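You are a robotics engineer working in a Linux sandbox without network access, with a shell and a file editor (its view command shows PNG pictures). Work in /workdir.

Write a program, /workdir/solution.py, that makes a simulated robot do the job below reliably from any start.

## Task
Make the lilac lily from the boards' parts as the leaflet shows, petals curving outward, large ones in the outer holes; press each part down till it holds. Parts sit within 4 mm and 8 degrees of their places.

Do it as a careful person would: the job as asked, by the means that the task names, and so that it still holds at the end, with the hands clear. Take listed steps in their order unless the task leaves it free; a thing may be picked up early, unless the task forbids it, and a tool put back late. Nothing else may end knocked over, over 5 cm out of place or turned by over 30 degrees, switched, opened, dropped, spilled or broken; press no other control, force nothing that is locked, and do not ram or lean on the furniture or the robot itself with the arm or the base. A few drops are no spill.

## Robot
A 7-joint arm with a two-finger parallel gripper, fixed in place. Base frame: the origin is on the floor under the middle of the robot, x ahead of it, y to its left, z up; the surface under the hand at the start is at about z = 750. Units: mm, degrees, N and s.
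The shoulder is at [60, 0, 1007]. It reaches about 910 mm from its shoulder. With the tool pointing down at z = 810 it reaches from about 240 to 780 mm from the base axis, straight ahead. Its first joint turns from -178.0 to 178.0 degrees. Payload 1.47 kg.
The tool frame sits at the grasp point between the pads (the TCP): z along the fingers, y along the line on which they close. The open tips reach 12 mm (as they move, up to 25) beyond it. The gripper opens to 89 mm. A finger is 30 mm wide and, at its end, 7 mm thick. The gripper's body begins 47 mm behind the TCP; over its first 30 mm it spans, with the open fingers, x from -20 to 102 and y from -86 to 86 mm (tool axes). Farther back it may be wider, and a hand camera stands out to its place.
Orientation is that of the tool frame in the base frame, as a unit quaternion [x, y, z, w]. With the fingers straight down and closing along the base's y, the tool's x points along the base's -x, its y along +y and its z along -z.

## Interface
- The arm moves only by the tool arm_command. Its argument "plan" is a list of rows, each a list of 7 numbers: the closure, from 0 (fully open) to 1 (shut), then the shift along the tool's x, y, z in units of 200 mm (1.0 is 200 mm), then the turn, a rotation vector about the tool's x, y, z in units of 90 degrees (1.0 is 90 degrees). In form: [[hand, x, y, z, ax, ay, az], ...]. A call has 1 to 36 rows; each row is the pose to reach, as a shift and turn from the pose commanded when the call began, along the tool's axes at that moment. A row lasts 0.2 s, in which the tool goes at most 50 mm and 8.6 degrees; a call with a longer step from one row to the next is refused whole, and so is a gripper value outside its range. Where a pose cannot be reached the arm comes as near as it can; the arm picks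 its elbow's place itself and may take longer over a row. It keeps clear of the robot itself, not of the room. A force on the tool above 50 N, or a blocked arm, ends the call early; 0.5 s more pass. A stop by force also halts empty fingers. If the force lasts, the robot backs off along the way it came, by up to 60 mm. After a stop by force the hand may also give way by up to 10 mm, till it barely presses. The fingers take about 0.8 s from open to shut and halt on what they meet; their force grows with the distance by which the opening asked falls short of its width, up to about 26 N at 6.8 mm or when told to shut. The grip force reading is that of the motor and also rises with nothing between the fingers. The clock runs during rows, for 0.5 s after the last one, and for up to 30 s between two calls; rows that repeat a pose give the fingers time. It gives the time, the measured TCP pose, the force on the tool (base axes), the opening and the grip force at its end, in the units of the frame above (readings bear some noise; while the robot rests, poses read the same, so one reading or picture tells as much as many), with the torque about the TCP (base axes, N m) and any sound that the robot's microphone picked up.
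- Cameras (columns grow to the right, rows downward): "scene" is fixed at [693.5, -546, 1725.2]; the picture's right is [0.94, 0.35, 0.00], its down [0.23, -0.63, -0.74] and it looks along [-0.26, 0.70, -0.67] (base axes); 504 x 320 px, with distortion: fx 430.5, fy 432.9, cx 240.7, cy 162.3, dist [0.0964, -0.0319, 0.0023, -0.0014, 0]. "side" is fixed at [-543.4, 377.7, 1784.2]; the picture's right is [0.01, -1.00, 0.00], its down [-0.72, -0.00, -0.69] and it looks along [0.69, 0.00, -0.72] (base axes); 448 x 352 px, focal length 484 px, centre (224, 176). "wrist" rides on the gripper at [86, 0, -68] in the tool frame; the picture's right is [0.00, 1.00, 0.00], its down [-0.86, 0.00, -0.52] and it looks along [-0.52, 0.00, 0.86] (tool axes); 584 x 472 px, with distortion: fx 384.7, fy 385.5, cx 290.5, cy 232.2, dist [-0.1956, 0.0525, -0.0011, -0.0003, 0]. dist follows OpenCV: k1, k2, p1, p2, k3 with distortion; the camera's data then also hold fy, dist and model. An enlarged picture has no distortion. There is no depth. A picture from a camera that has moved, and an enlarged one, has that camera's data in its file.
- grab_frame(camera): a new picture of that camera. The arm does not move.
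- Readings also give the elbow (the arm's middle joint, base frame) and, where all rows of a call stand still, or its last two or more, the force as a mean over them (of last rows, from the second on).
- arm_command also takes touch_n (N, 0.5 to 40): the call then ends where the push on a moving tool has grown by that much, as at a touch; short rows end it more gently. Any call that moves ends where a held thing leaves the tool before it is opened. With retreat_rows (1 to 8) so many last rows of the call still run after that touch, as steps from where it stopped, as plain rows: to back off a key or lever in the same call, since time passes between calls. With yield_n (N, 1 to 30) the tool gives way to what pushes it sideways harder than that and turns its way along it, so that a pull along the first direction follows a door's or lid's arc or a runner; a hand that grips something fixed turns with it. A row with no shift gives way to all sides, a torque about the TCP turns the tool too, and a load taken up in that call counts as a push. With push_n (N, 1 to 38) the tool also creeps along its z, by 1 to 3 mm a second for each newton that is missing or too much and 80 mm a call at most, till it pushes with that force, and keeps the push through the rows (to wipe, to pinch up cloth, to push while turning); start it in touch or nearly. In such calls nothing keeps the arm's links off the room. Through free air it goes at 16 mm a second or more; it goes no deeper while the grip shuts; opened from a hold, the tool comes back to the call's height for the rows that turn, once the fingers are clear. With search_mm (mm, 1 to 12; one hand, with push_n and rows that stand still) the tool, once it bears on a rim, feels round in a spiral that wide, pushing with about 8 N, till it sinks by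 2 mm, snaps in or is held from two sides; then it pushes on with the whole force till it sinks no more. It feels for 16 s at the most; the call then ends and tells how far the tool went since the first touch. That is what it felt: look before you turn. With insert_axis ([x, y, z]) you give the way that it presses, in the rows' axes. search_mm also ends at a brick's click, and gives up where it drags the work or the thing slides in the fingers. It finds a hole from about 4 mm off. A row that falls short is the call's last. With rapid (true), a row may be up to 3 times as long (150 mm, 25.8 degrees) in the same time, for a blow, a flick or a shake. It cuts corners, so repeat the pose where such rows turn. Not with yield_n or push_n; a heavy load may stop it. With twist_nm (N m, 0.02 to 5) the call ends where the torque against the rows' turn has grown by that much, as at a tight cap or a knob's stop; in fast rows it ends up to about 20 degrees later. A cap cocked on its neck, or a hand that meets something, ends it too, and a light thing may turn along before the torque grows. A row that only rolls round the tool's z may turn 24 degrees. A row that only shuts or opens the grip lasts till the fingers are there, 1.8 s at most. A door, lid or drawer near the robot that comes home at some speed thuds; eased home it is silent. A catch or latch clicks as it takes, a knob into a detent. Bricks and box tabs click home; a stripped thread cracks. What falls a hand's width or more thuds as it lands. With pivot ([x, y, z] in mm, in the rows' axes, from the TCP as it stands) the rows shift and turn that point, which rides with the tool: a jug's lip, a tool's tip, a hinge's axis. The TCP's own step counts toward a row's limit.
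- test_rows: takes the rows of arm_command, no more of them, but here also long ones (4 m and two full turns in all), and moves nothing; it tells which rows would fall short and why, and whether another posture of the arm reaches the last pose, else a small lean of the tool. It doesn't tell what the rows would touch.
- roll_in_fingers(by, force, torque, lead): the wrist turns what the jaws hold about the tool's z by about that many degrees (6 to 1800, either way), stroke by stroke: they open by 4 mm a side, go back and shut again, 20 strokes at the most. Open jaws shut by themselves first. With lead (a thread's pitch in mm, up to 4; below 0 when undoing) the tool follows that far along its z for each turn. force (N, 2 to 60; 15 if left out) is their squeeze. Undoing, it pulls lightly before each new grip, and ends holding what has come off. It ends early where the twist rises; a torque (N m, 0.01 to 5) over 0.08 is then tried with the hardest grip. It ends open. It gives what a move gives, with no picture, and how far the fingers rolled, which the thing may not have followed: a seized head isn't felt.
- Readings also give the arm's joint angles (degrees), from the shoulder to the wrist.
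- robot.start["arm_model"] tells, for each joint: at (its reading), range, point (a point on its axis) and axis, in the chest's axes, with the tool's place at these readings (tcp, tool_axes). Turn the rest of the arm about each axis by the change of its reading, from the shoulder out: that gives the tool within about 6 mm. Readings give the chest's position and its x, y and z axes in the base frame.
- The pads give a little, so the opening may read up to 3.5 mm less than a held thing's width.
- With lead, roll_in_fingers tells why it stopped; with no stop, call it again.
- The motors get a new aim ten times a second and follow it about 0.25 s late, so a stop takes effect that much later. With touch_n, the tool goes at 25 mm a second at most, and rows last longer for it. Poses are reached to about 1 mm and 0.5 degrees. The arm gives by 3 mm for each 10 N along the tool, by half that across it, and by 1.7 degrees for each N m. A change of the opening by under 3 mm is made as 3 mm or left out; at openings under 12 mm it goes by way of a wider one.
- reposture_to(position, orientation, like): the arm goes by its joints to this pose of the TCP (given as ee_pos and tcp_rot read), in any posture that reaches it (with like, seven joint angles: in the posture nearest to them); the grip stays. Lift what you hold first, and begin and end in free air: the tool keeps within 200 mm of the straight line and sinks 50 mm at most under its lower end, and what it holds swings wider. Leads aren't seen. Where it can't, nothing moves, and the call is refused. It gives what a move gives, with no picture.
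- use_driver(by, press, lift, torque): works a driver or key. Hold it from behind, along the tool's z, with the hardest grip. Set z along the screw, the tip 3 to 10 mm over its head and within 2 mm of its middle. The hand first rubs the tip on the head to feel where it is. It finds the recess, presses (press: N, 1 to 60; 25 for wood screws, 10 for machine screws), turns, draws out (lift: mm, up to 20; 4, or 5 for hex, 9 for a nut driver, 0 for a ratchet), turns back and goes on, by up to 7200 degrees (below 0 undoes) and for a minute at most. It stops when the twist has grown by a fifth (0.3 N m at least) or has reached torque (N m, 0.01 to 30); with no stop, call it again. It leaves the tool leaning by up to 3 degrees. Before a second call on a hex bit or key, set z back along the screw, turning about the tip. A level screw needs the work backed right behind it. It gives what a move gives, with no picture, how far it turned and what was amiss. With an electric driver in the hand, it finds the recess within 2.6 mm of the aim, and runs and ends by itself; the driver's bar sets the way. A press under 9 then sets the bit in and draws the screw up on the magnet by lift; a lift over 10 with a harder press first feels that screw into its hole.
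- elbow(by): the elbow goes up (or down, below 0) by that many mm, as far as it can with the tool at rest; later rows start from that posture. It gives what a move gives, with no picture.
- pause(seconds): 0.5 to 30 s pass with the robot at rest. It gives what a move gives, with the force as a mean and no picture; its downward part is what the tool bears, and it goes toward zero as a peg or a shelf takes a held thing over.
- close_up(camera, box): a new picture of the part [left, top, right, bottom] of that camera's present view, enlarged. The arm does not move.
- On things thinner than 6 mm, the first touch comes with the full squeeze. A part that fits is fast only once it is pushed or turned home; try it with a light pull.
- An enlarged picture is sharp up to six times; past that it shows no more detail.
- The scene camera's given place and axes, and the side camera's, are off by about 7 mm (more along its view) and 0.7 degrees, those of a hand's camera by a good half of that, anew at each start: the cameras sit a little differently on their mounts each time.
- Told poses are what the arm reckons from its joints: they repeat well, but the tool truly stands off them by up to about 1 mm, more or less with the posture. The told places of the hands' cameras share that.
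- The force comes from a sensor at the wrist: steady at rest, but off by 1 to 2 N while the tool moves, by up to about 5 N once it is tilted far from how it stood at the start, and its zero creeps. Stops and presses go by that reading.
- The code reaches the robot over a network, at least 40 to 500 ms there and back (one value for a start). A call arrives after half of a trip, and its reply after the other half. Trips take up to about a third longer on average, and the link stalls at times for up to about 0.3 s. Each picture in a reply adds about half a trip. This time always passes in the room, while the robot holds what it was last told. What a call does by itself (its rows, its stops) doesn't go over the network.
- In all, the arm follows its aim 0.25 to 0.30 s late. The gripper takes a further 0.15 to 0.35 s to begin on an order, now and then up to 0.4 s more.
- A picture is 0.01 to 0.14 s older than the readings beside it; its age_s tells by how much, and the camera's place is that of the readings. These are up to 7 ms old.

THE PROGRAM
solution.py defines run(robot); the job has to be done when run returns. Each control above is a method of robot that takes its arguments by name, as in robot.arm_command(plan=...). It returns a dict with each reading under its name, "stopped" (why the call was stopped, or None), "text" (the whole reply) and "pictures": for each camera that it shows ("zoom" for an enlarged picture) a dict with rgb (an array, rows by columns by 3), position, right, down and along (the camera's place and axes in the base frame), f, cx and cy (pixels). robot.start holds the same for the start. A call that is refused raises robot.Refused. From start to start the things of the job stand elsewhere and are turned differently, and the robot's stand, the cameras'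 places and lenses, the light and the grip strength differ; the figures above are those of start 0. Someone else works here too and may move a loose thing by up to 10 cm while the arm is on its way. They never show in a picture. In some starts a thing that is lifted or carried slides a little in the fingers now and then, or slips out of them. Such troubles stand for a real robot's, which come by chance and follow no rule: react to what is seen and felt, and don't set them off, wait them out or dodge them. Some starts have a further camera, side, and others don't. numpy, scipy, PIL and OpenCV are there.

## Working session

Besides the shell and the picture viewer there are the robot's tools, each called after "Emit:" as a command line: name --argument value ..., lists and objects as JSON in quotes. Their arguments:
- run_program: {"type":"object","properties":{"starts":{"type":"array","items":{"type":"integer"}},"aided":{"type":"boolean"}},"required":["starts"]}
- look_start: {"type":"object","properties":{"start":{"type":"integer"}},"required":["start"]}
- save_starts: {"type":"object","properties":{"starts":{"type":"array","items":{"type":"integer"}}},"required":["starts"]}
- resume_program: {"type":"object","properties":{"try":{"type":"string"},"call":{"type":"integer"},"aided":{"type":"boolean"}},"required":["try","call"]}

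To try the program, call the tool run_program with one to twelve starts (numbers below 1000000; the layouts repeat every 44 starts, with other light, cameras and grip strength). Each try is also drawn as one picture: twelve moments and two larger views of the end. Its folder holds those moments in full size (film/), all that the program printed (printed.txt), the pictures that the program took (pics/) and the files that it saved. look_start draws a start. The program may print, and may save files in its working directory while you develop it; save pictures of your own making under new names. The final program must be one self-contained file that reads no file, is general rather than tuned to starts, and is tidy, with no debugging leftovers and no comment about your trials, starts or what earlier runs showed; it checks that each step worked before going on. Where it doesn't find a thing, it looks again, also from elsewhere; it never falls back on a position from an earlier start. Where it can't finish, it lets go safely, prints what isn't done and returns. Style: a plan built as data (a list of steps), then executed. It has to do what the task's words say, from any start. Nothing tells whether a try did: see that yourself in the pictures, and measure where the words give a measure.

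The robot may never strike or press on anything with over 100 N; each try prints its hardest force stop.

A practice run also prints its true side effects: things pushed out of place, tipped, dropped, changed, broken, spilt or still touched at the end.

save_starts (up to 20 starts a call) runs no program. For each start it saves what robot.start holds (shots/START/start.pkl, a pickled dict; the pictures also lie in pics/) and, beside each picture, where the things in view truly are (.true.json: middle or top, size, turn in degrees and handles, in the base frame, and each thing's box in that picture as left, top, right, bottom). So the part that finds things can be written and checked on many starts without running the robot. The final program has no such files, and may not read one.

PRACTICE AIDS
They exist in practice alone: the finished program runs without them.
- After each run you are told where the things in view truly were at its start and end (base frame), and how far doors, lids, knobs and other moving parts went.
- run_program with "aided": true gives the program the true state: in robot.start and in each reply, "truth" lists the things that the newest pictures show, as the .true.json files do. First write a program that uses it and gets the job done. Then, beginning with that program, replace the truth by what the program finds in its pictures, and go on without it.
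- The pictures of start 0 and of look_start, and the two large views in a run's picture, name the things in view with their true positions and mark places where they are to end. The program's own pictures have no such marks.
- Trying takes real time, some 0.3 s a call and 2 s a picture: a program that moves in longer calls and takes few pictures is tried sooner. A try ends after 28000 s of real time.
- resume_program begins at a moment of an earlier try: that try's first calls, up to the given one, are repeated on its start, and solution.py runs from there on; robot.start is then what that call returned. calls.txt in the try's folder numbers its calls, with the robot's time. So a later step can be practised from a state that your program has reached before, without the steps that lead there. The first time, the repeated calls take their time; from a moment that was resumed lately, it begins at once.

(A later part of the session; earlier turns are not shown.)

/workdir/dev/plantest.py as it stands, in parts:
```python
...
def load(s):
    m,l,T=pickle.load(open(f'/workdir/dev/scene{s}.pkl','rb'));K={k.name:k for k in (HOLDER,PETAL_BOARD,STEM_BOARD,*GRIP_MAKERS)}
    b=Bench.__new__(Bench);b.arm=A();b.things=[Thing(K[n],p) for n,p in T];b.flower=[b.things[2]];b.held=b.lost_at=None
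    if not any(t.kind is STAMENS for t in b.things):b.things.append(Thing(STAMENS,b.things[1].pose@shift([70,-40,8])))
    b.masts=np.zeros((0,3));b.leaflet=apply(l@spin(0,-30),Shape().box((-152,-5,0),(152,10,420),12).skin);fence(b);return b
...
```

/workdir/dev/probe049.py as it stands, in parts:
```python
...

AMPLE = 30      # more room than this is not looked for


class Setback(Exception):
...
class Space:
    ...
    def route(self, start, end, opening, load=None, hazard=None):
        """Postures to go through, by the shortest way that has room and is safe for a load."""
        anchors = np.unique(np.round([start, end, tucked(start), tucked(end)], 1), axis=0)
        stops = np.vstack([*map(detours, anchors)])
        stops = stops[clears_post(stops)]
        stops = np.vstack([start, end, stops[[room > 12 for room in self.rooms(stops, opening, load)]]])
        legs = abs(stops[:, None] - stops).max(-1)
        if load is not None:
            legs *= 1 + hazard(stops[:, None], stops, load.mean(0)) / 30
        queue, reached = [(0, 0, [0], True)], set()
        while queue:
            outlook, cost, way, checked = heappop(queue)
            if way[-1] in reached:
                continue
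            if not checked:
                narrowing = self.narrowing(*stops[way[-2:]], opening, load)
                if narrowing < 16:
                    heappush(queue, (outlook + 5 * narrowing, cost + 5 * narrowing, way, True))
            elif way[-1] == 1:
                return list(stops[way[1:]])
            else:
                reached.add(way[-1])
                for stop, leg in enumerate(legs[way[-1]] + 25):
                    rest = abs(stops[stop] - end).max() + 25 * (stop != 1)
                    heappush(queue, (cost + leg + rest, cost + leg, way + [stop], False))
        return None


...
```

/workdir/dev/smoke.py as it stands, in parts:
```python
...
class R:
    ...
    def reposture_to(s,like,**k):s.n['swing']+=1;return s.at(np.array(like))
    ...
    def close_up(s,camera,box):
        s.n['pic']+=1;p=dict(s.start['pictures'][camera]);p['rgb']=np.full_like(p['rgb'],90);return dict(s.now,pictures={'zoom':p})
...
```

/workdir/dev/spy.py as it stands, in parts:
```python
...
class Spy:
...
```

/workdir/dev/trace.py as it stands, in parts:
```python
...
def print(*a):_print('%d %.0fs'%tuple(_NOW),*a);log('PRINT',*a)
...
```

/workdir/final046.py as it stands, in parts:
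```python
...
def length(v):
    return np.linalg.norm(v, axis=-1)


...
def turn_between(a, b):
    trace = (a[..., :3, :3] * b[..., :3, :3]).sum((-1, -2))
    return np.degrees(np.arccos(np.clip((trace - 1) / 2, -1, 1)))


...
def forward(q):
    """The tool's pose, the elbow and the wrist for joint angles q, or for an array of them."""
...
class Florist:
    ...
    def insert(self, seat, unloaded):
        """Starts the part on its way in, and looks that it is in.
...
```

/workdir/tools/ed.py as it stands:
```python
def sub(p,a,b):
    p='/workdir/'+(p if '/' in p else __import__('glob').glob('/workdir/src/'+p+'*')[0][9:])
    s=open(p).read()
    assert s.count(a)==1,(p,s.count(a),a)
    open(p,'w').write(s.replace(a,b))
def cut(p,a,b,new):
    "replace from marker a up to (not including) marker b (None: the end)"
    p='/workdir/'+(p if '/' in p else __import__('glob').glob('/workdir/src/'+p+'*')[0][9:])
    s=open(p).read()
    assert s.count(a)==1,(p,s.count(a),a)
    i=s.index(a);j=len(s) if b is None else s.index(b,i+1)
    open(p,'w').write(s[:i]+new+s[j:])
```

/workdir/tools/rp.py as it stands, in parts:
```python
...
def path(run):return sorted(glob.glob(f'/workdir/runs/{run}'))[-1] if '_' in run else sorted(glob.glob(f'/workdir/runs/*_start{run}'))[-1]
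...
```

```bash
cd /workdir; cat > dev/durs2.py <<'E'
import numpy as np,sys,pickle
sys.path.insert(0,'/workdir')
from final046 import *
np.set_printoptions(precision=1,suppress=True,linewidth=200)
rows=pickle.load(open('dev/legs.pkl','rb'))
rows.append(('knock',420,np.array([66.4, 38.2, 0.6, 74.7, -17.1, 100.0, 153.4]),np.array([84.3, 2.4, -3.7, 145.5, -103.9, 46.5, -52.0]),7.0,0))
out=[]
for r in rows:
    dq=abs(r[3]-r[2]).max()
    if dq<100: continue
    tools=forward(np.linspace(r[2],r[3],15))[0]; path=tools[:,:3,3]
    tr=turn_between(tools[1:],tools[:-1]); ln=length(np.diff(path,axis=0))
    out.append((r[4],dq,tr.sum(),tr.max()*14,ln.sum(),ln.max()*14,r))
A=np.array([o[:6] for o in out]); ex=A[:,0]-(0.9+A[:,1]*0.0197)
print(len(A),np.percentile(ex,[1,10,50,90,95,99]))
for i in list(np.argsort(-ex)[:22])+[-1]+list(np.argsort(-A[:,2]/A[:,1])[:14]):
    r=out[i][6]; print(r[0],r[1],r[2].round(),r[3].round(),A[i].round(1),'ex %.1f'%ex[i])
E
python dev/durs2.py
```

```text
1136 [-0.2 -0.1  0.2  1.   1.2  1.9]
036_start45 515 [  80.   13.    7.  106.   -3.   60. -122.] [ 73.  -6.   3. 130.   1.  56.  75.] [ 10.1 197.6 209.9 210.4 133.5 134. ] ex 5.3
045_start38 249 [  63.    7.    1.  134.   42.   49. -123.] [ 64.   3.   4. 144. 147.  29. -13.] [  6.8 110.2 202.1 207.4 136.2 215.7] ex 3.7
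041_start181 512 [  79.    4.   13.  124.  -12.   41. -140.] [ 81.  14.  -1. 105.   1.  61.  79.] [  7.7 219.2 240.5 242.9  93.9 106.9] ex 2.5
035_start26 455 [ 71.   5.  -2. 111. -37.  60.  91.] [  77.   -6.    4.  153. -120.   32.  -50.] [  6.  140.9 231.3 238.8 223.2 401.7] ex 2.3
045_start35 7 [-25. -51.  -2. 150.   2.  40.  -6.] [-5. 44.  2. 42. -0. 93. 86.] [  5.3 107.2  81.4  83.1 408.5 449.4] ex 2.3
035_start0 549 [  70.   26.   17.   90.    9.   62. -163.] [74. 38. -3. 69. 15. 77. 68.] [  7.7 230.9 244.7 247.2 135.5 150.7] ex 2.3
042_start248 428 [116.  30. -44. 106.  12.  78. 156.] [  72.   -9.    2.  152. -115.   22.  -63.] [  7.4 218.2 317.2 350.9 276.1 489.4] ex 2.2
036_start58 113 [ 30.  45.  -5.  60. -22.  77. 141.] [ 21.   3.  -2. 126. 107.  78.  45.] [  5.6 128.8 139.6 150.1 422.5 500.8] ex 2.2
032_start25 482 [ -20.  -25.    2.  137.   32.   88. -126.] [-20. -27. -10. 153. 123.  29.  16.] [  5.8 142.5 228.7 249.3 375.2 419.6] ex 2.1
knock 420 [ 66.  38.   1.  75. -17. 100. 153.] [  84.    2.   -4.  146. -104.   46.  -52.] [  7.  205.4 278.4 306.4 213.4 460.7] ex 2.1
036_start58 149 [  54.   16.   32.  104.    8.   59. -164.] [69. 26.  1. 88. 12. 71. 66.] [  7.4 229.8 245.  246.7 136.2 142.3] ex 2.0
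035_start24 11 [ 23.  48.   2.  34.  -2.  98. -35.] [  23.   -7.   -1.  114.   -1.   72. -158.] [  5.2 123.1 120.  122.6 226.9 315. ] ex 1.9
041_start45 133 [27. 32.  4. 66. -1. 83. 61.] [ 32.  32.  -0.  66.  -1.  83. -58.] [  5.1 118.5 120.1 120.1  21.5  21.5] ex 1.9
045_start34 20 [-40.  -9. -10. 116.  -1.  73. 100.] [-35.  26.   1.  72.  -0.  83.  -4.] [  4.8 104.3 120.  120.4 219.4 222.4] ex 1.8
041_start92 7 [-25. -51.  -2. 150.   2.  41.  -6.] [-7. 47.  0. 38.  1. 96. 84.] [  4.9 111.7  81.4  83.8 411.3 452. ] ex 1.8
035_start28 432 [ 62.   0.  14. 130. -64.  58.  59.] [  71.   -1.   20.  150. -120.   41.  -46.] [  4.7 105.1 170.1 172.7 212.4 270.3] ex 1.7
031_start5 863 [ 29.  15.   5.  68.  -1.  96. 154.] [35. 24.  1. 56. -2. 89.  6.] [  5.5 147.8 150.5 150.9  83.2  85.3] ex 1.7
042_start242 162 [ 35.  22.  -2.  89. -50.  66.  44.] [ 30.  26.  -7. 112. -98.  35. -74.] [  4.9 118.4 165.9 172.  180.4 248. ] ex 1.7
031_start52 880 [ 83.  40.  -0.  69.   1.  71. 112.] [ 89.   7.   8. 120. -19.  45. -15.] [  5.  126.6 154.9 161.  169.1 204. ] ex 1.6
041_start139 384 [ 82.  21.  -4. 112. -29.  65. 134.] [  73.    3.    4.  144. -111.   39.  -24.] [  5.6 158.  224.  234.4 116.1 205.6] ex 1.6
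030_start16 205 [ 75.  46.  -4.  62. -27.  92. 126.] [ 43.   5.  -2. 144. 126.  40. -24.] [  5.5 153.2 160.9 217.  383.8 702.4] ex 1.6
035_start10 20 [-46. -14.  -2. 121.   0.  73. 102.] [-32.  20.   1.  79.  -0.  81.  -1.] [  4.5 103.  119.7 119.8 220.  222.5] ex 1.6
knock 420 [ 66.  38.   1.  75. -17. 100. 153.] [  84.    2.   -4.  146. -104.   46.  -52.] [  7.  205.4 278.4 306.4 213.4 460.7] ex 2.1
041_start111 43 [-17. -35.   6. 155.  45.  54. -34.] [  49.    7.    4.  138.  -61.   34. -156.] [  3.6 121.9 269.2 282.  344.1 573.1] ex 0.3
036_start10 537 [-20.  -5.  -8. 156.  51.  73.  40.] [ 46. -33.   3. 155. -30.  50. -85.] [  3.6 125.1 258.4 262.1 230.6 482. ] ex 0.2
042_start249 431 [  47.  -14.   11.  161. -101.   54.  -44.] [ 17. -10.   0. 135.   7.  57.  75.] [  3.1 119.1 243.3 245.1 171.3 345.6] ex -0.1
045_start38 454 [  58.   -5.  -11.  151. -113.   49.  -40.] [ 37.   1. -22. 124.  14.  54.  94.] [  3.7 133.8 268.6 271.4 200.9 400.2] ex 0.2
045_start34 605 [  44.  -21.    4.  157. -106.   21.  -72.] [ 27.  12.   3. 113.  23.  67.  58.] [  3.8 129.7 259.1 275.1 252.  416.8] ex 0.3
045_start41 626 [ 78. -14.  12. 144. -93.  46. -55.] [ 56.  13.   1. 113.  29.  61.  71.] [  3.3 126.  250.6 255.  215.2 361. ] ex -0.1
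035_start26 472 [ 78. -22.   8. 160. -99.  31. -68.] [ 59.  10.   1. 116.  25.  66.  62.] [  3.3 129.5 257.5 271.8 207.3 341.8] ex -0.2
045_start39 494 [-22. -31.   0. 119.   0.  92. 134.] [ 67.  10.   1. 129. -25.  73.  28.] [  2.9 105.5 208.4 214.1 534.5 550.4] ex -0.1
042_start111 68 [-12. -35.   0. 155.  44.  53. 147.] [ 26.  10.   2. 133. -50.  45.  32.] [  3.4 115.1 227.1 235.5 215.7 334.6] ex 0.2
035_start28 449 [  72.  -17.   22.  156. -106.   33.  -58.] [ 60.  12.   7. 114.  24.  64.  60.] [  3.5 130.7 256.9 270.9 208.  328. ] ex 0.0
041_start106 517 [  23.  -19.    7.  161. -108.   42.  -52.] [ 9. 18. -3. 66.  1. 95. 65.] [  3.2 117.  229.6 264.9 326.9 685.9] ex -0.0
045_start37 443 [  48.  -10.   -2.  148. -108.   21.  -71.] [27. 33.  1. 83. 24. 76. 64.] [  3.6 135.1 264.5 287.5 306.  570.8] ex 0.0
045_start38 531 [  81.  -14.   10.  154. -105.   26.  -61.] [69. 27. -1. 90. 22. 76. 58.] [  3.6 127.6 248.5 272.3 269.1 500.8] ex 0.2
035_start66 668 [  51.   -4.   23.  147. -111.   40.  -50.] [ 48.   9.   7. 106.  10.  62.  77.] [  3.3 127.7 248.7 261.8 177.4 323.7] ex -0.1
```

```bash
cd /workdir; python - <<'E'
import sys,json,glob,cv2,numpy as np
sys.path.insert(0,'/workdir')
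from final046 import *
fs=sorted(glob.glob('runs/049_start795446/pics/*_zoom.png'))[-10:]
Q=[[66.4, 36.5, 1.7, 78.0, -22.0, 97.6, 143.7],[68.4, 34.5, -0.1, 82.0, -25.6, 94.5, 132.9],[68.3, 33.1, 1.0, 85.0, -30.7, 92.4, 122.8],[68.1, 31.3, 2.1, 88.5, -35.5, 90.0, 112.9],[69.8, 27.3, 1.7, 96.1, -44.0, 84.3, 92.1],[72.8, 23.9, -0.3, 102.9, -52.2, 78.8, 71.5]]
t=[]
for f,q in zip(fs,Q):
    im=cv2.imread(f); im=cv2.resize(im,(600,488),interpolation=cv2.INTER_CUBIC); t.append(im)
cv2.imwrite('view/m.png',np.vstack([np.hstack(t[:3]),np.hstack(t[3:])]))
E
ls runs/047_start795446/film runs/049_start795446/film
```

```text
runs/047_start795446/film:
00_0s.png
01_29s.png
02_85s.png
03_104s.png
04_131s.png
05_165s.png
06_217s.png
07_269s.png
08_335s.png
09_400s.png
10_495s.png
11_570s.png

runs/049_start795446/film:
00_560s.png
01_560s.png
02_560s.png
03_560s.png
04_560s.png
05_560s.png
06_580s.png
07_580s.png
08_580s.png
09_580s.png
10_580s.png
11_580s.png
```

View /workdir/view/m.png

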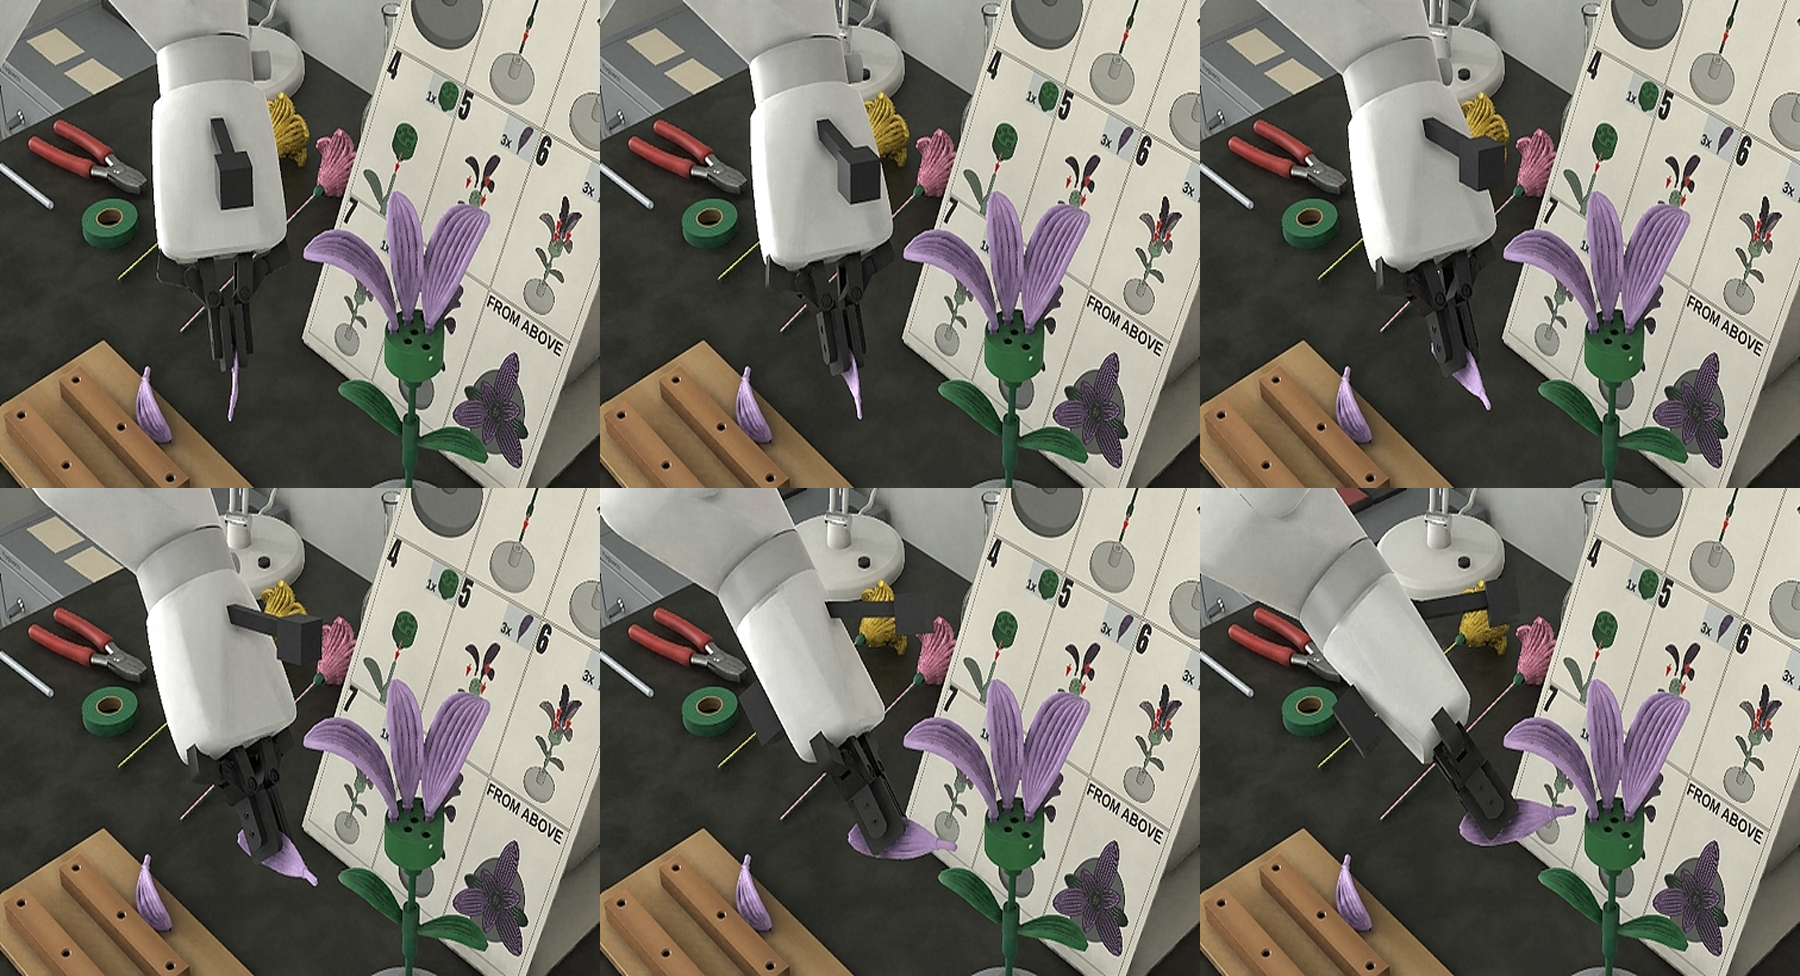

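```bash
cd /workdir; (sed '/^def run(/,$d' final046.py; cat <<'E'
def run(robot):
    a=np.array([66.4, 38.2, 0.6, 74.7, -17.1, 100.0, 153.4]); b=np.array([84.3, 2.4, -3.7, 145.5, -103.9, 46.5, -52.0])
    def go(ts):
        for t in ts:
            q=a+t*(b-a); goal=forward(q)[0]
            m=robot.reposture_to(position=goal[:3, 3].tolist(), like=q.tolist(), orientation=Rotation.from_matrix(goal[:3, :3]).as_quat().tolist())
        r=robot.close_up(camera="scene",box=[150,50,310,180])
        h=[(x["centre"], x["yaw"]) for x in r.get("truth", []) if "holder" in x["name"]]
        print(ts,m["time_s"],m["joint angles"],m["gripper_width"],h)
        return abs(h[0][1]+147)<2
    back=(0.8,0.6,0.5,0.4,0.3,0.2,0.15,0.1,0.05,0)
    for ts in ((0.2,0.4,0.6,0.8,1),back,(0.33,0.67,1),back,(0.5,1),back,(1,)):
        if not go(ts): break
E
) > solution.py
```

```text
(no output)
```

Emit:
resume_program --try "046_start795446" --call 419 --aided true

```text
start 795446: the program ran to its end; ended at 636 s after 48 calls; force stops 0; side effects: lily small is still touched; picture: runs/050_start795446/film.png
truly, at the start (base frame, mm): iron stem holder middle [484.0, 394.0, 775.0], turned -148.0 degrees; green leaf pair middle [487.0, 141.0, 762.0], turned -24.0 degrees; large lily petal middle [195.0, 636.0, 757.0], turned 111.0 degrees; large lily petal middle [106.0, 452.0, 761.0], turned -166.0 degrees; large lily petal middle [358.0, 498.0, 757.0], turned 85.0 degrees; small lily petal middle [242.0, 535.0, 760.0], turned -156.0 degrees; small lily petal middle [320.0, 359.0, 753.0], turned 4.0 degrees; small lily petal middle [185.0, 438.0, 767.0], turned 123.0 degrees; taped lily stem middle [580.0, 294.0, 828.0], turned -31.0 degrees; green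 lily calyx middle [684.0, 205.0, 777.0], turned 64.0 degrees; white lily stamen bunch middle [676.0, 150.0, 811.0], turned -31.0 degrees; petal board middle [208.0, 477.0, 763.0], turned -45.0 degrees
truly, at the end (base frame, mm): iron stem holder middle [461.0, 382.0, 775.0], turned -176.0 degrees; green leaf pair middle [460.0, 383.0, 857.0], turned -66.0 degrees; large lily petal middle [444.0, 355.0, 953.0], turned 131.0 degrees; large lily petal middle [548.0, 285.0, 787.0], turned -156.0 degrees; large lily petal middle [418.0, 407.0, 955.0], turned 59.0 degrees; small lily petal middle [246.0, 529.0, 760.0], turned -156.0 degrees; small lily petal middle [266.0, 452.0, 847.0], turned 33.0 degrees; small lily petal middle [463.0, 409.0, 961.0], turned -9.0 degrees; taped lily stem middle [461.0, 382.0, 840.0], turned -59.0 degrees; green lily calyx middle [461.0, 382.0, 915.0], turned 62.0 degrees; white lily stamen bunch middle [676.0, 150.0, 811.0], turned -31.0 degrees; petal board middle [211.0, 472.0, 763.0], turned -45.0 degrees; lily leaflet middle [564.0, 614.0, 926.0], turned -43.0 degrees; green floral tape roll middle [152.0, 781.0, 756.0], turned -45.0 degrees; pink pipe cleaner flower middle [338.0, 734.0, 769.0], turned -39.0 degrees; stem board middle [637.0, 221.0, 768.0], turned -31.0 degrees
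(0.2, 0.4, 0.6, 0.8, 1) 571.7 [74.9, 2.3, 5.7, 145.6, -104.0, 46.8, -52.2] 4.8 [([484.0, 394.0, 775.0], -147.0)]
(0.8, 0.6, 0.5, 0.4, 0.3, 0.2, 0.15, 0.1, 0.05, 0) 586.0 [67.3, 38.2, -0.8, 74.6, -16.5, 100.0, 153.1] 4.8 [([484.0, 394.0, 775.0], -147.0)]
(0.33, 0.67, 1) 593.5 [74.5, 2.3, 6.0, 145.6, -104.1, 46.6, -51.8] 4.8 [([484.0, 394.0, 775.0], -147.0)]
(0.8, 0.6, 0.5, 0.4, 0.3, 0.2, 0.15, 0.1, 0.05, 0) 607.5 [68.0, 38.2, -1.8, 74.6, -15.9, 99.8, 152.5] 4.8 [([484.0, 394.0, 775.0], -147.0)]
(0.5, 1) 614.6 [74.2, 2.3, 6.3, 145.4, -103.9, 46.6, -52.2] 4.8 [([484.0, 394.0, 775.0], -147.0)]
(0.8, 0.6, 0.5, 0.4, 0.3, 0.2, 0.15, 0.1, 0.05, 0) 628.6 [66.8, 38.5, 0.1, 74.2, -16.9, 100.3, 153.1] 4.8 [([484.0, 394.0, 775.0], -147.0)]
(1,) 636.0 [78.0, 2.4, 2.5, 145.4, -103.7, 46.6, -52.3] 4.8 [([461.0, 382.0, 775.0], -176.0)]
```

```bash
cd /workdir; cp solution.py dev/probe050.py; cp final046.py solution.py
```

```text
(no output)
```

```bash
cd /workdir; PYTHONPATH=tools python - <<'E'
from ed import *
sub('40','''        """Postures to go through, by the shortest way that has room and is safe for a load."""''',
'''        """Postures to go through, by the shortest way that has room and is safe for a load.
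        They are close enough together for the arm not to stray from that way."""''')
sub('40','''(outlook + 5 * narrowing, cost + 5 * narrowing, way, True)''','''(outlook + 8 * narrowing, cost + 8 * narrowing, way, True)''')
sub('40','''                return list(stops[way[1:]])
''','''                return [q for a, b in zip(stops[way], stops[way[1:]])
                        for q in np.linspace(a, b, int(abs(b - a).max() / STRIDE) + 2)[1:]]
''')
sub('40','''AMPLE = 30      # more room than this is not looked for
''','''AMPLE = 30      # more room than this is not looked for
STRIDE = 75     # the most that a joint turns in one move
''')
E
diff -r src src044; cat tools/build.sh; cat dev/trace.py | head -60; grep -n "swing(" src/*.py
```

```text
diff -r src/40_arm.py src044/40_arm.py
4d3
< STRIDE = 75     # the most that a joint turns in one move
97,98c96
<         """Postures to go through, by the shortest way that has room and is safe for a load.
<         They are close enough together for the arm not to stray from that way."""
---
>         """Postures to go through, by the shortest way that has room and is safe for a load."""
114c112
<                     heappush(queue, (outlook + 8 * narrowing, cost + 8 * narrowing, way, True))
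---
>                     heappush(queue, (outlook + 5 * narrowing, cost + 5 * narrowing, way, True))
116,117c114
<                 return [q for a, b in zip(stops[way], stops[way[1:]])
<                         for q in np.linspace(a, b, int(abs(b - a).max() / STRIDE) + 2)[1:]]
---
>                 return list(stops[way[1:]])
#!/bin/bash
# build.sh [limit_s] [extra files]: development build with logging; "final" for the clean file
cd /workdir
if [ "$1" = final ]; then cat src/*.py > solution.py; else L=${1:-2400}; shift; (cat src/*.py dev/spy.py; echo "_LIMIT=$L"; cat dev/trace.py "$@") > solution.py; fi
python -m py_compile solution.py && wc -l solution.py

_NAME={'holder':'stem holder','petal board':'petal board','stem board':'stem board','stem':'taped lily','leaf pair':'leaf pair','calyx':'calyx','large petal':'large lily','small petal':'small lily','stamen bunch':'lily stamen'}
def _err(th):
    c=th.kind.shape.corners;m=(c.min(0)+c.max(0))/2
    if th.kind.freedom is FLAT:m[2]=c[:,2].max()/2
    c=apply(th.pose,m);t=[t for t in _SPY[0].last if _NAME[th.kind.name] in t['name']]
    o='%s@%s'%(th.kind.name,np.round(th.pose[:3,3],1))
    if not t:return o+' tilt %.0f yaw %.0f'%(between(th.pose[:3,2],Z),heading(th.pose[:3,0]))
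    t=min(t,key=lambda t:length(c-t['centre']))
    return o+' err%s tilt %.0f/%.0f yaw %.0f/%.0f'%(c-t['centre'],between(th.pose[:3,2],Z),t['tilt'],heading(th.pose[:3,0]),t['yaw'])
_SPY=[];_B=[]
def _state():
    b=_B[0];return [(t.kind.name,t.pose.copy(),t.tool,t.scale) for t in b.things+([b.held] if b.held else [])]
def _wrap(cls,name,after=None,before=None):
    f=getattr(cls,name)
    def g(self,*a,**k):
        if before:log('>',name,before(self,*a,**k))
        t=_time.process_time();r=f(self,*a,**k);t=_time.process_time()-t
        if after:log('<',name,after(self,r,*a,**k),'cpu %.1f'%t if t>1.5 else '')
        if _B:
            b=_B[0];_pickle.dump((_NOW[0],{c.name:c.mount.copy() for c in [b.wrist]+b.fixed},_state(),[b.things.index(t) for t in b.flower],[b.masts,b.leaflet] if name=='take_stock' else None,inverse(b.held.tool)@b.held.pose if b.held else None),_ST);_ST.flush()
        return r
    setattr(cls,name,g)
_ST=open('states.pkl','wb')
_solve=Fit.solve
import sys as _sys
def _s(self,*a):
    r=_solve(self,*a);c=_sys._getframe(1).f_code.co_name
    if c not in('recognise','best_fit','discover','<genexpr>','<listcomp>','<lambda>'):log('    fit',c,'%.2f'%r,self.motion[:6],'sc %.2f'%self.things[0].scale,_err(self.things[-1]))
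    return r
Fit.solve=_s
_bf=best_fit
def best_fit(t,*a,**k):
    r=_bf(t,*a,**k);log('    fit',_sys._getframe(1).f_code.co_name,'%.2f'%r,'sc %.2f'%t.scale,_err(t));return r
_wrap(Bench,'take_stock',lambda s,r:'%s\n      '%[untwist(c.mount) for c in [s.wrist]+s.fixed]+'\n      '.join(map(_err,s.things)))
_wrap(Bench,'look_again',lambda s,r,c,*a:'\n      '.join(_err(t) for t in s.loose_parts() if t.kind.colour is c),lambda s,*a:a[1:])
_wrap(Florist,'choose_pick',lambda s,p,*a:'%s cost %.0f/%.0f up %s hold %s z %s w %.1f open %.0f tilt %.0f'%(_err(p.part),p.cost,p.grip.cost,100*p.part.pose[2,:3],p.grip.hold[:3,3],100*p.grip.hold[:3,2],p.grip.width,p.opening,between(pick_pose(p.part,p.grip)[0][:3,2],-Z)))
_wrap(Florist,'check_hold',lambda s,r,*a:untwist(inverse(s.bench.held.tool)@s.bench.held.pose@s.grip.hold))
_wrap(Florist,'line_up',None,lambda s,seat:'%s %s final=%s up %s yaw %.0f'%(seat.base.kind.name,seat.spot,seat.final,100*seat.turn[2,:3],heading(seat.turn[:3,0])))
_wrap(Bench,'find_again',lambda s,r,b,*a:_err(s.group(b)[0]))
_wrap(Florist,'lower',lambda s,r,seat,*a:'%s h %.1f'%(r,s.foot_offset(seat)[2]))
_wrap(Florist,'insert',lambda s,r,seat,*a:s.foot_offset(seat))
_wrap(Florist,'inspect',lambda s,r,part,seat,*a:'%s %s up %s'%(part in s.bench.flower or (not seat.final and part in s.bench.things and length((part.pose-seat.pose)[:3,3])<5),untwist(inverse(seat.pose)@part.pose),100*part.pose[2,:3]))
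_wrap(Bench,'add_fast',lambda s,r,part,pose:'%s %s up %s'%(part in s.flower,untwist(inverse(pose)@part.pose),100*part.pose[2,:3]))
_wrap(Bench,'misfit',lambda s,r,part,v:'%.2f %s'%(r,_err(part)))
_wrap(Bench,'align_cameras',lambda s,r,*a:'%s'%[untwist(c.mount) for c in s.cameras])
_wrap(Bench,'review',lambda s,r:'%d in flower'%len(s.flower))
_wrap(Florist,'carry_out',lambda s,r,st:'======== %s %s'%(st.part.name,r))
_print=print
def print(*a):_print('%d %.0fs'%tuple(_NOW),*a);log('PRINT',*a)
_init=Bench.__init__
def _i(s,*a):_init(s,*a);_B.append(s)
Bench.__init__=_i
_run=run
def run(robot):
    _SPY.append(Spy(robot))
    try:_run(_SPY[0])
    except _Enough:print('time limit')
src/40_arm.py:194:    def swing(self, q, splits=2):
src/40_arm.py:213:        return self.swing((self.joints + q) / 2, splits - 1) and self.swing(q, splits - 1)
src/50_bench.py:124:        if way and not all(arm.swing(posture) for posture in way):
```

```bash
cd /workdir; cat src/80_hands.py; sed -n 1,60p src/90_plan.py
```

```text
# ---------------------------------------------------------------- doing it

SLIPS = list(product((0, 20, -20, 45, -45), (0, 12)))   # swivels and slides in the fingers to look for


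class Florist:
    """Carries out the steps."""

    def __init__(self, bench):
        self.bench, self.arm = bench, bench.arm
        self.grip = self.lay_up = self.seen_opening = None
        self.knocked = False
        self.tried_grips, self.placings = [], []

    def make_room(self, step):
        """Lays aside the petals that would be hard to grip once the flower stands beside them."""
        for _ in range(6):
            try:
                if not self.bench.held:
                    pick = next(filter(None, (self.clearing(step, part)
                                              for part in self.bench.loose_parts())), None)
                    if not pick:
                        return
                    self.pick_up(pick)
                self.put_down(step)
            except Setback as setback:
                print(f"making room: {setback}")

    def clearing(self, step, part):
        """The pick that takes a part out of the flower's way, if it has to go and can."""
        bench = self.bench
        if part.kind in BLADES and within(bench.the(HOLDER).middle, CROWDED - 20)(part.middle):
            later, now = (Planner(bench, step, part, in_bloom=in_bloom) for in_bloom in (True, False))
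            pick = later.best_pick(later.stands(), [])
            if not pick or pick.cost > HANDY:
                return next(filter(None, (now.best_pick(seats, self.tried_grips)
                                          for seats in now.rests(part.pose[2, :3]))), None)
        return None

    def carry_out(self, step):
        """Picks and places until a part is home, or another one is heard to come loose."""
        bench, home = self.bench, False
        self.tried_grips = []
        for _ in range(24):
            try:
                if not bench.held:
                    self.pick_up(self.choose_pick(step))
                home = self.put_down(step)
            except Setback as setback:
                print(f"{step.part.name}: {setback}")
            if home or bench.needs_review():
                return
        raise Stuck(f"the {step.part.name} could not be put in its place")

    def choose_pick(self, step):
        """The pick that takes a part farthest without being awkward, or one that clears the way."""
        bench = self.bench
        parts = bench.locate(step.part)
        neighbours = [other for other in bench.loose_parts() if other not in parts
                      and any(Space(part.skin).part_gap(other.skin) < 30 for part in parts)]
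        for candidates, leeway, budget in ((parts, ROOMY, HANDY + 20 * len(self.tried_grips)),
                                           (parts + neighbours, ROOMY, np.inf), (parts, TIGHT, np.inf)):
            planners = [Planner(bench, step, part, leeway) for part in candidates]
            for choices in zip_longest(*(p.destinations(p.part.pose[2, :3]) for p in planners)):
                picks = [planner.best_pick(seats, self.tried_grips)
                         for planner, seats in zip(planners, choices)]
                picks = [pick for pick in picks if pick and (pick.cost < budget or not pick.seat.depth)]
                if picks:
                    return min(picks, key=lambda pick: pick.cost)
        raise Stuck(f"no {step.part.name} could be {'gripped' if parts else 'found'}")

    def pick_up(self, pick):
        bench, arm, part = self.bench, self.arm, pick.part
        self.grip, self.placings, self.seen_opening, self.knocked = pick.grip, [], None, False
        self.tried_grips.append(pick.grip)
        if not bench.travel(pick.posture):
            raise Setback("there is no way to it")
        bench.open_wide()
        before = part.skin
        match = Fit([part], bench.views(before), bench.things, NUDGED).solve(4)
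        if match < part.kind.likely or length(part.skin - before).mean() > 6:
            self.tried_grips.pop()
            bench.look_again(part.kind.colour, before.mean(0))
            raise Setback("it was not where it had been seen")
        tool = pick_pose(part, pick.grip)[0]
        sunk = 1.5 - min(hand_height(tool, pick.opening), hand_height(tool, closed_opening(pick.grip)))
        tool = shift(max(0, sunk) * Z) @ tool
        arm.fingers(pick.opening)
        came_near, unloaded = arm.move(tool @ shift(-35 * Z)), arm.force[2]
        if not (came_near and arm.move(tool, 4, touch_n=5)) and length((tool - arm.tool)[:3, 3]) > 3:
            self.tried_grips.append(pick.grip)
            self.lose(part, "the fingers met something")
        arm.fingers(pick.grip.shut)
        arm.rows(np.zeros((3, 6)))
        bench.things.remove(part)
        bench.held, self.lay_up = part, part.pose[2, :3]
        self.limit_grip(HOME if pick.seat.depth else MOVE)
        part.pose, part.tool = arm.tool @ inverse(pick.grip.hold), arm.tool
        self.lift(tool, unloaded)
        self.check_hold()

    def lift(self, start, unloaded):
        """Lifts the gripped part, unless something heavier comes along."""
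        arm = self.arm
        arm.move(shift(12 * Z) @ start, 5)
        if arm.force[2] < unloaded - 1.2:
            arm.move(start, 3, touch_n=12)
            self.lose(self.bench.held, "it is caught")
        if not arm.move(shift(LIFT * Z) @ start, 10):
            arm.move(shift(LIFT * Z) @ start, 10)

    def feels_part(self):
        """A part that slides takes the load off the fingers for a moment, so they get time to follow."""
        arm = self.arm
        if arm.opening > 1.5 and arm.squeeze <= 0.35:
            arm.rows(np.zeros((3, 6)))
        return arm.opening > 1.5 and arm.squeeze > 0.35

    def check_hold(self, also=np.zeros((0, 3))):
        """Makes sure that the part is in the fingers. If it is bound for a hole, measures how it
        sits there, and returns the views, which also show the given points."""
        bench, arm, part = self.bench, self.arm, self.bench.held
        part.follow(arm.tool)
        part.scale = scale = np.clip(arm.opening / self.grip.width, FLATTEST, 1)
        expected, views = part.pose, bench.views(np.vstack([part.skin, also])) if self.grip.serves else []
        unchanged = abs(arm.opening - (self.seen_opening or self.grip.width)) < 2
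        trials = ([([(0, 0)], 0.5)] * unchanged + [(SLIPS, 0.65)] if self.seen_opening
                  else [(SLIPS, part.kind.likely - 0.1 * self.feels_part())])
        for slips, needed in trials if views else []:
            if self.fit_in_hand(views, slips) > needed:
                self.seen_opening, self.knocked = arm.opening, False
                self.check_roll()
                return views
            part.pose, part.scale = expected, scale
        if not self.feels_part():
            self.lose(part, "it is not in the fingers")
        if self.knocked or not unchanged:
            self.limit_grip(MOVE)
        return views

    def check_roll(self):
        """A petal that is held by its edges, and has rolled between the pads, gives way to a push."""
        arm, part, grip = self.arm, self.bench.held, self.grip
        if part.kind in BLADES and not grip.rolls:
            roll, share = between(arm.tool[:3, 1], (part.pose @ grip.hold)[:3, 1]), arm.opening / grip.width
            self.limit_grip(MOVE if share < 0.35 else STAND if share < 0.44 or roll > 10 else HOME)

    def limit_grip(self, use):
        self.grip = self.grip._replace(serves=min(use, self.grip.serves))

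    def fit_in_hand(self, views, slips):
        """The part is squashed between the pads, and may have slid down or swivelled there."""
        bench, arm, part = self.bench, self.arm, self.bench.held
        downhill = np.degrees(np.arctan2(-arm.tool[2, 0], -arm.tool[2, 2]))
        pads = arm.tool @ shift(12 * Z) @ spin(1, downhill)
        poses = [pads @ shift(slide * Z) @ spin(1, swivel) @ inverse(pads) @ part.pose
                 for swivel, slide in slips]
        freedom = CARRIED if self.seen_opening and part.kind not in BLADES else GRIPPED
        return best_fit(part, poses, views, bench.things, 8, freedom, pads)

    @property
    def hold(self):
        """The tool's pose as seen from the foot of the held part."""
        return inverse(self.bench.held.foot) @ self.bench.held.tool

    def lose(self, part, why):
        """Lets go, and looks where the part is now."""
        self.let_go()
        self.bench.forget(part)
        self.bench.look_again(part.kind.colour, np.r_[part.middle[:2], TABLE + 20], 300)
        raise Setback(why)

    def put_down(self, step):
        """Takes the held part home if it can, else to where it can be gripped better."""
        bench, arm, part = self.bench, self.arm, self.bench.held
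        seat = self.carry(step)
        self.line_up(seat)
        arm.snapped, unloaded = False, arm.force[2]
        if seat.depth:
            self.insert(seat, unloaded)
        if seat.final and step.press:
            self.press_home(seat, step.press, unloaded)
        else:
            self.lower(seat, 3 * (self.grip.rolls and seat.depth > 0), 4, 3)
        self.let_go()
        bench.open_wide()
        if seat.final and step.press and arm.snapped:
            bench.add_fast(part, seat.pose)
        elif self.inspect(part, seat) and seat.final and not step.press:
            bench.flower.append(part)
        return part in bench.flower

    def carry(self, step):
        """Carries the part to the best kind of seat that has not failed too often in this grip."""
        bench = self.bench
        bench.glance_at(bench.the(HOLDER), bench.fixed)
        planner = Planner(bench, step, bench.held, TIGHT)
        grip = self.grip._replace(lead=self.hold)
        for rank, seats in enumerate(planner.destinations(self.lay_up)):
            while seats and self.placings.count(rank) < 3:
                self.placings.append(rank)
                placing = planner.best_placing(seats, grip, self.arm.joints)
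                if not placing:
                    break
                try:
                    if bench.travel(placing.posture):
                        return placing.seat
                except Setback:
                    self.check_hold()
                    raise
                seats = [seat for seat in seats if seat is not placing.seat]
        self.set_down()
        self.lose(bench.held, "there was nowhere to take it")

    def set_down(self):
        """Lowers the held part till it rests on something."""
        arm, part = self.arm, self.bench.held
        part.follow(arm.tool)
        arm.move_by((TABLE + 2 - part.skin[:, 2].min()) * Z, 5, touch_n=3)

    def above(self, seat, height):
        return shift(height * Z) @ seat.pose @ self.hold

    def foot_offset(self, seat):
        return (self.arm.tool @ inverse(self.hold) - seat.pose)[:3, 3]

    def sight(self, seat):
        """Measures the held part and its seat in the same pictures."""
        bench, planned = self.bench, seat.pose
        around = np.vstack([thing.skin for thing in bench.group(seat.base)])
        views = self.check_hold(around[length(around - planned[:3, 3]) < 70])
        if seat.depth:
            bench.confirm(seat.base, views)
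        if length((seat.pose - planned)[:3, 3]) > 10:
            self.back_out(seat, "its seat has been moved")
        if self.grip.serves < seat.demand or turn_between(self.above(seat, 0), self.arm.tool) > 25:
            self.back_out(seat, "it has turned in the fingers")

    def line_up(self, seat):
        """Brings the part over the seat. One that is to be laid down may touch down early."""
        arm = self.arm
        for _ in range(4):
            self.sight(seat)
            goal = self.above(seat, seat.depth + HOVER)
            near = length((goal - arm.tool)[:3, 3]) < 30 and turn_between(goal, arm.tool) < 10
            if not arm.move(goal, 5, touch_n=4):
                break
            if near:
                return
        if seat.depth:
            self.back_out(seat, "it could not be lined up")

    def lower(self, seat, height, force, step):
        """Goes down to a height over the seat, or to a touch; tells whether it got there."""
        self.arm.move_by((height - self.foot_offset(seat)[2]) * Z, step, touch_n=force)
        return self.foot_offset(seat)[2] < height + 2

    def insert(self, seat, unloaded):
        """Starts the part on its way in, and looks that it is in.

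        Feeling round for a hole drags a board along, so there it is left to a second try.
        """
        arm, may_feel = self.arm, seat.final or self.placings[-1] in self.placings[:-1]
        self.lower(seat, seat.depth - 9, 3, 2)
        for options in ({}, {"search_mm": 4})[:1 + may_feel]:
            if self.foot_offset(seat)[2] > seat.depth - 4:
                arm.press(6, unloaded, **options)
        self.sight(seat)
        offset = self.foot_offset(seat)
        if offset[2] > seat.depth - 4 or length(offset[:2]) > (6 if seat.final else 10):
            self.back_out(seat, "it did not find the hole")

    def press_home(self, seat, force, unloaded):
        """Presses till the part, and all under it, has snapped in. A part that jams is left there."""
        arm, opening = self.arm, self.arm.opening
        if self.lower(seat, -7, 4, 3) and not arm.snapped:
            self.back_out(seat, "it met nothing to snap into")
        if not arm.snapped:
            arm.press(force, unloaded)
        seated = abs(self.foot_offset(seat)[2]) < 4 and abs(arm.opening - opening) < 2
        if seated and arm.snaps <= len(self.bench.pressed_parts()):
            arm.press(force + 8, unloaded)
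        if not arm.snapped and arm.move_by(8 * Z, 1, touch_n=5):
            self.limit_grip(STAND)
            self.back_out(seat, "it did not snap in")

    def back_out(self, seat, why):
        self.knocked = True
        self.arm.move_by((seat.depth + HOVER + 20 - self.foot_offset(seat)[2]) * Z, 10)
        raise Setback(why)

    def let_go(self):
        """Opens the fingers and draws the hand back till it is clear."""
        bench, arm, part = self.bench, self.arm, self.bench.held
        if part:
            part.pose, part.scale = arm.tool @ inverse(self.hold), 1.0
            bench.things.append(part)
            bench.held = None
            arm.fingers(release_opening(self.grip))
        arm.move(arm.aim @ shift(-bench.space().way_out(arm.tool, arm.opening) * Z), 12)

    def inspect(self, part, seat):
        """Looks where a part has ended up that was let go; tells whether it is upright on the seat."""
        bench, spot = self.bench, apply(seat.pose, part.kind.shape.middle)
        poses = [seat.pose, part.pose]
        views = bench.views(np.vstack([surroundings(spot, 75), part.skin]))
        if seat.depth:
            bench.confirm(seat.base, views)
            poses += [seat.pose @ spin(2, yaw) for yaw in range(0, 360, 20)]
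        if coloured_share(views, part.kind.colour, part.skin)[1].mean() < 1.7:
            views = bench.look_at(spot, 230, views)
        match = best_fit(part, poses, views, bench.things)
        if match < part.kind.likely + 0.2:
            part.pose, views = seat.pose, bench.survey(spot, 280)
            bench.find_again(seat.base, views)
            match = best_fit(part, [seat.pose, *poses], views, bench.things)
        if match < part.kind.likely:
            bench.forget(part)
            bench.find_parts(part.kind.colour, views, spot, 170)
            return False
        return between(part.pose[:3, 2], Z) < 6 and length((part.pose - seat.pose)[:3, 3]) < 4

    def withdraw(self, step):
        """Lays down what is still held, and takes the hand clear."""
        bench, arm = self.bench, self.arm
        if bench.held:
            self.placings = []
            self.limit_grip(MOVE)
            with suppress(Setback, Stuck):
                self.put_down(step)
        if bench.held:
            self.set_down()
            self.let_go()
        bench.reaches(tucked(arm.joints))


# ---------------------------------------------------------------- the plan

# A part goes on a base, in one of the places (spot on the base, turn from the thing it is facing),
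# goes on or in by depth, and is pressed with so many newtons till it snaps; with 0, it slides home.
Step = namedtuple("Step", "part base facing places depth press")


def any_turn(height, every=15):
    return [(height * Z, yaw) for yaw in range(0, 360, every)]


def curving_outward(radius, first):
    return [(spot, heading(spot) - 90) for spot in ring(radius, first, 20.5)]


PLAN = [Step(STEM, HOLDER, HOLDER, any_turn(20), 30, 22),
        Step(LEAVES, STEM, STEM, any_turn(75), 65, 0),
        Step(CALYX, STEM, LEAVES, any_turn(126, 60), 14, 26),
        *[Step(LARGE, CALYX, CALYX, curving_outward(16.5, 90), 17.5, 16)] * 3,
        *[Step(SMALL, CALYX, CALYX, curving_outward(10.5, 30), 17.5, 16)] * 3,
        Step(STAMENS, CALYX, CALYX, any_turn(20.5), 17.5, 16)]


def outstanding(bench):
    """The steps whose parts are not in the flower."""
    built = [thing.kind for thing in bench.flower]
    return [step for k, step in enumerate(PLAN) if PLAN[:k + 1].count(step) > built.count(step.part)]


def run(robot):
    bench = Bench(robot, [step.part for step in PLAN])
    florist, step = Florist(bench), PLAN[0]
    try:
        bench.take_stock()
        florist.make_room(step)
        for _ in range(25):
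            step = outstanding(bench)[0]
            florist.carry_out(step)
            if bench.needs_review() or not outstanding(bench):
                bench.review()
            if not outstanding(bench):
                break
    except (Setback, Stuck, robot.Refused) as trouble:
        print(trouble)
    florist.withdraw(step)
    if outstanding(bench):
        print("Not done:", ", ".join(step.part.name for step in outstanding(bench)))
    else:
        print("The lily is complete.")
```

```bash
cd /workdir; cat > dev/noside.py <<'E'
_si=Spy.__init__
def _si2(s,robot):
    _si(s,robot);s.start['pictures']={k:v for k,v in s.start['pictures'].items() if k!='side'}
Spy.__init__=_si2
E
tools/build.sh final && timeout 500 python dev/smoke.py 200 | tail -8; tools/build.sh 3000 dev/noside.py
```

```text
2152 solution.py
the boards, the holder and the leaflet were not all found
Not done: stem, leaf pair, calyx, large petal, large petal, large petal, small petal, small petal, small petal, stamen bunch
0 {'swing': 16, 'pic': 14}
2246 solution.py
```

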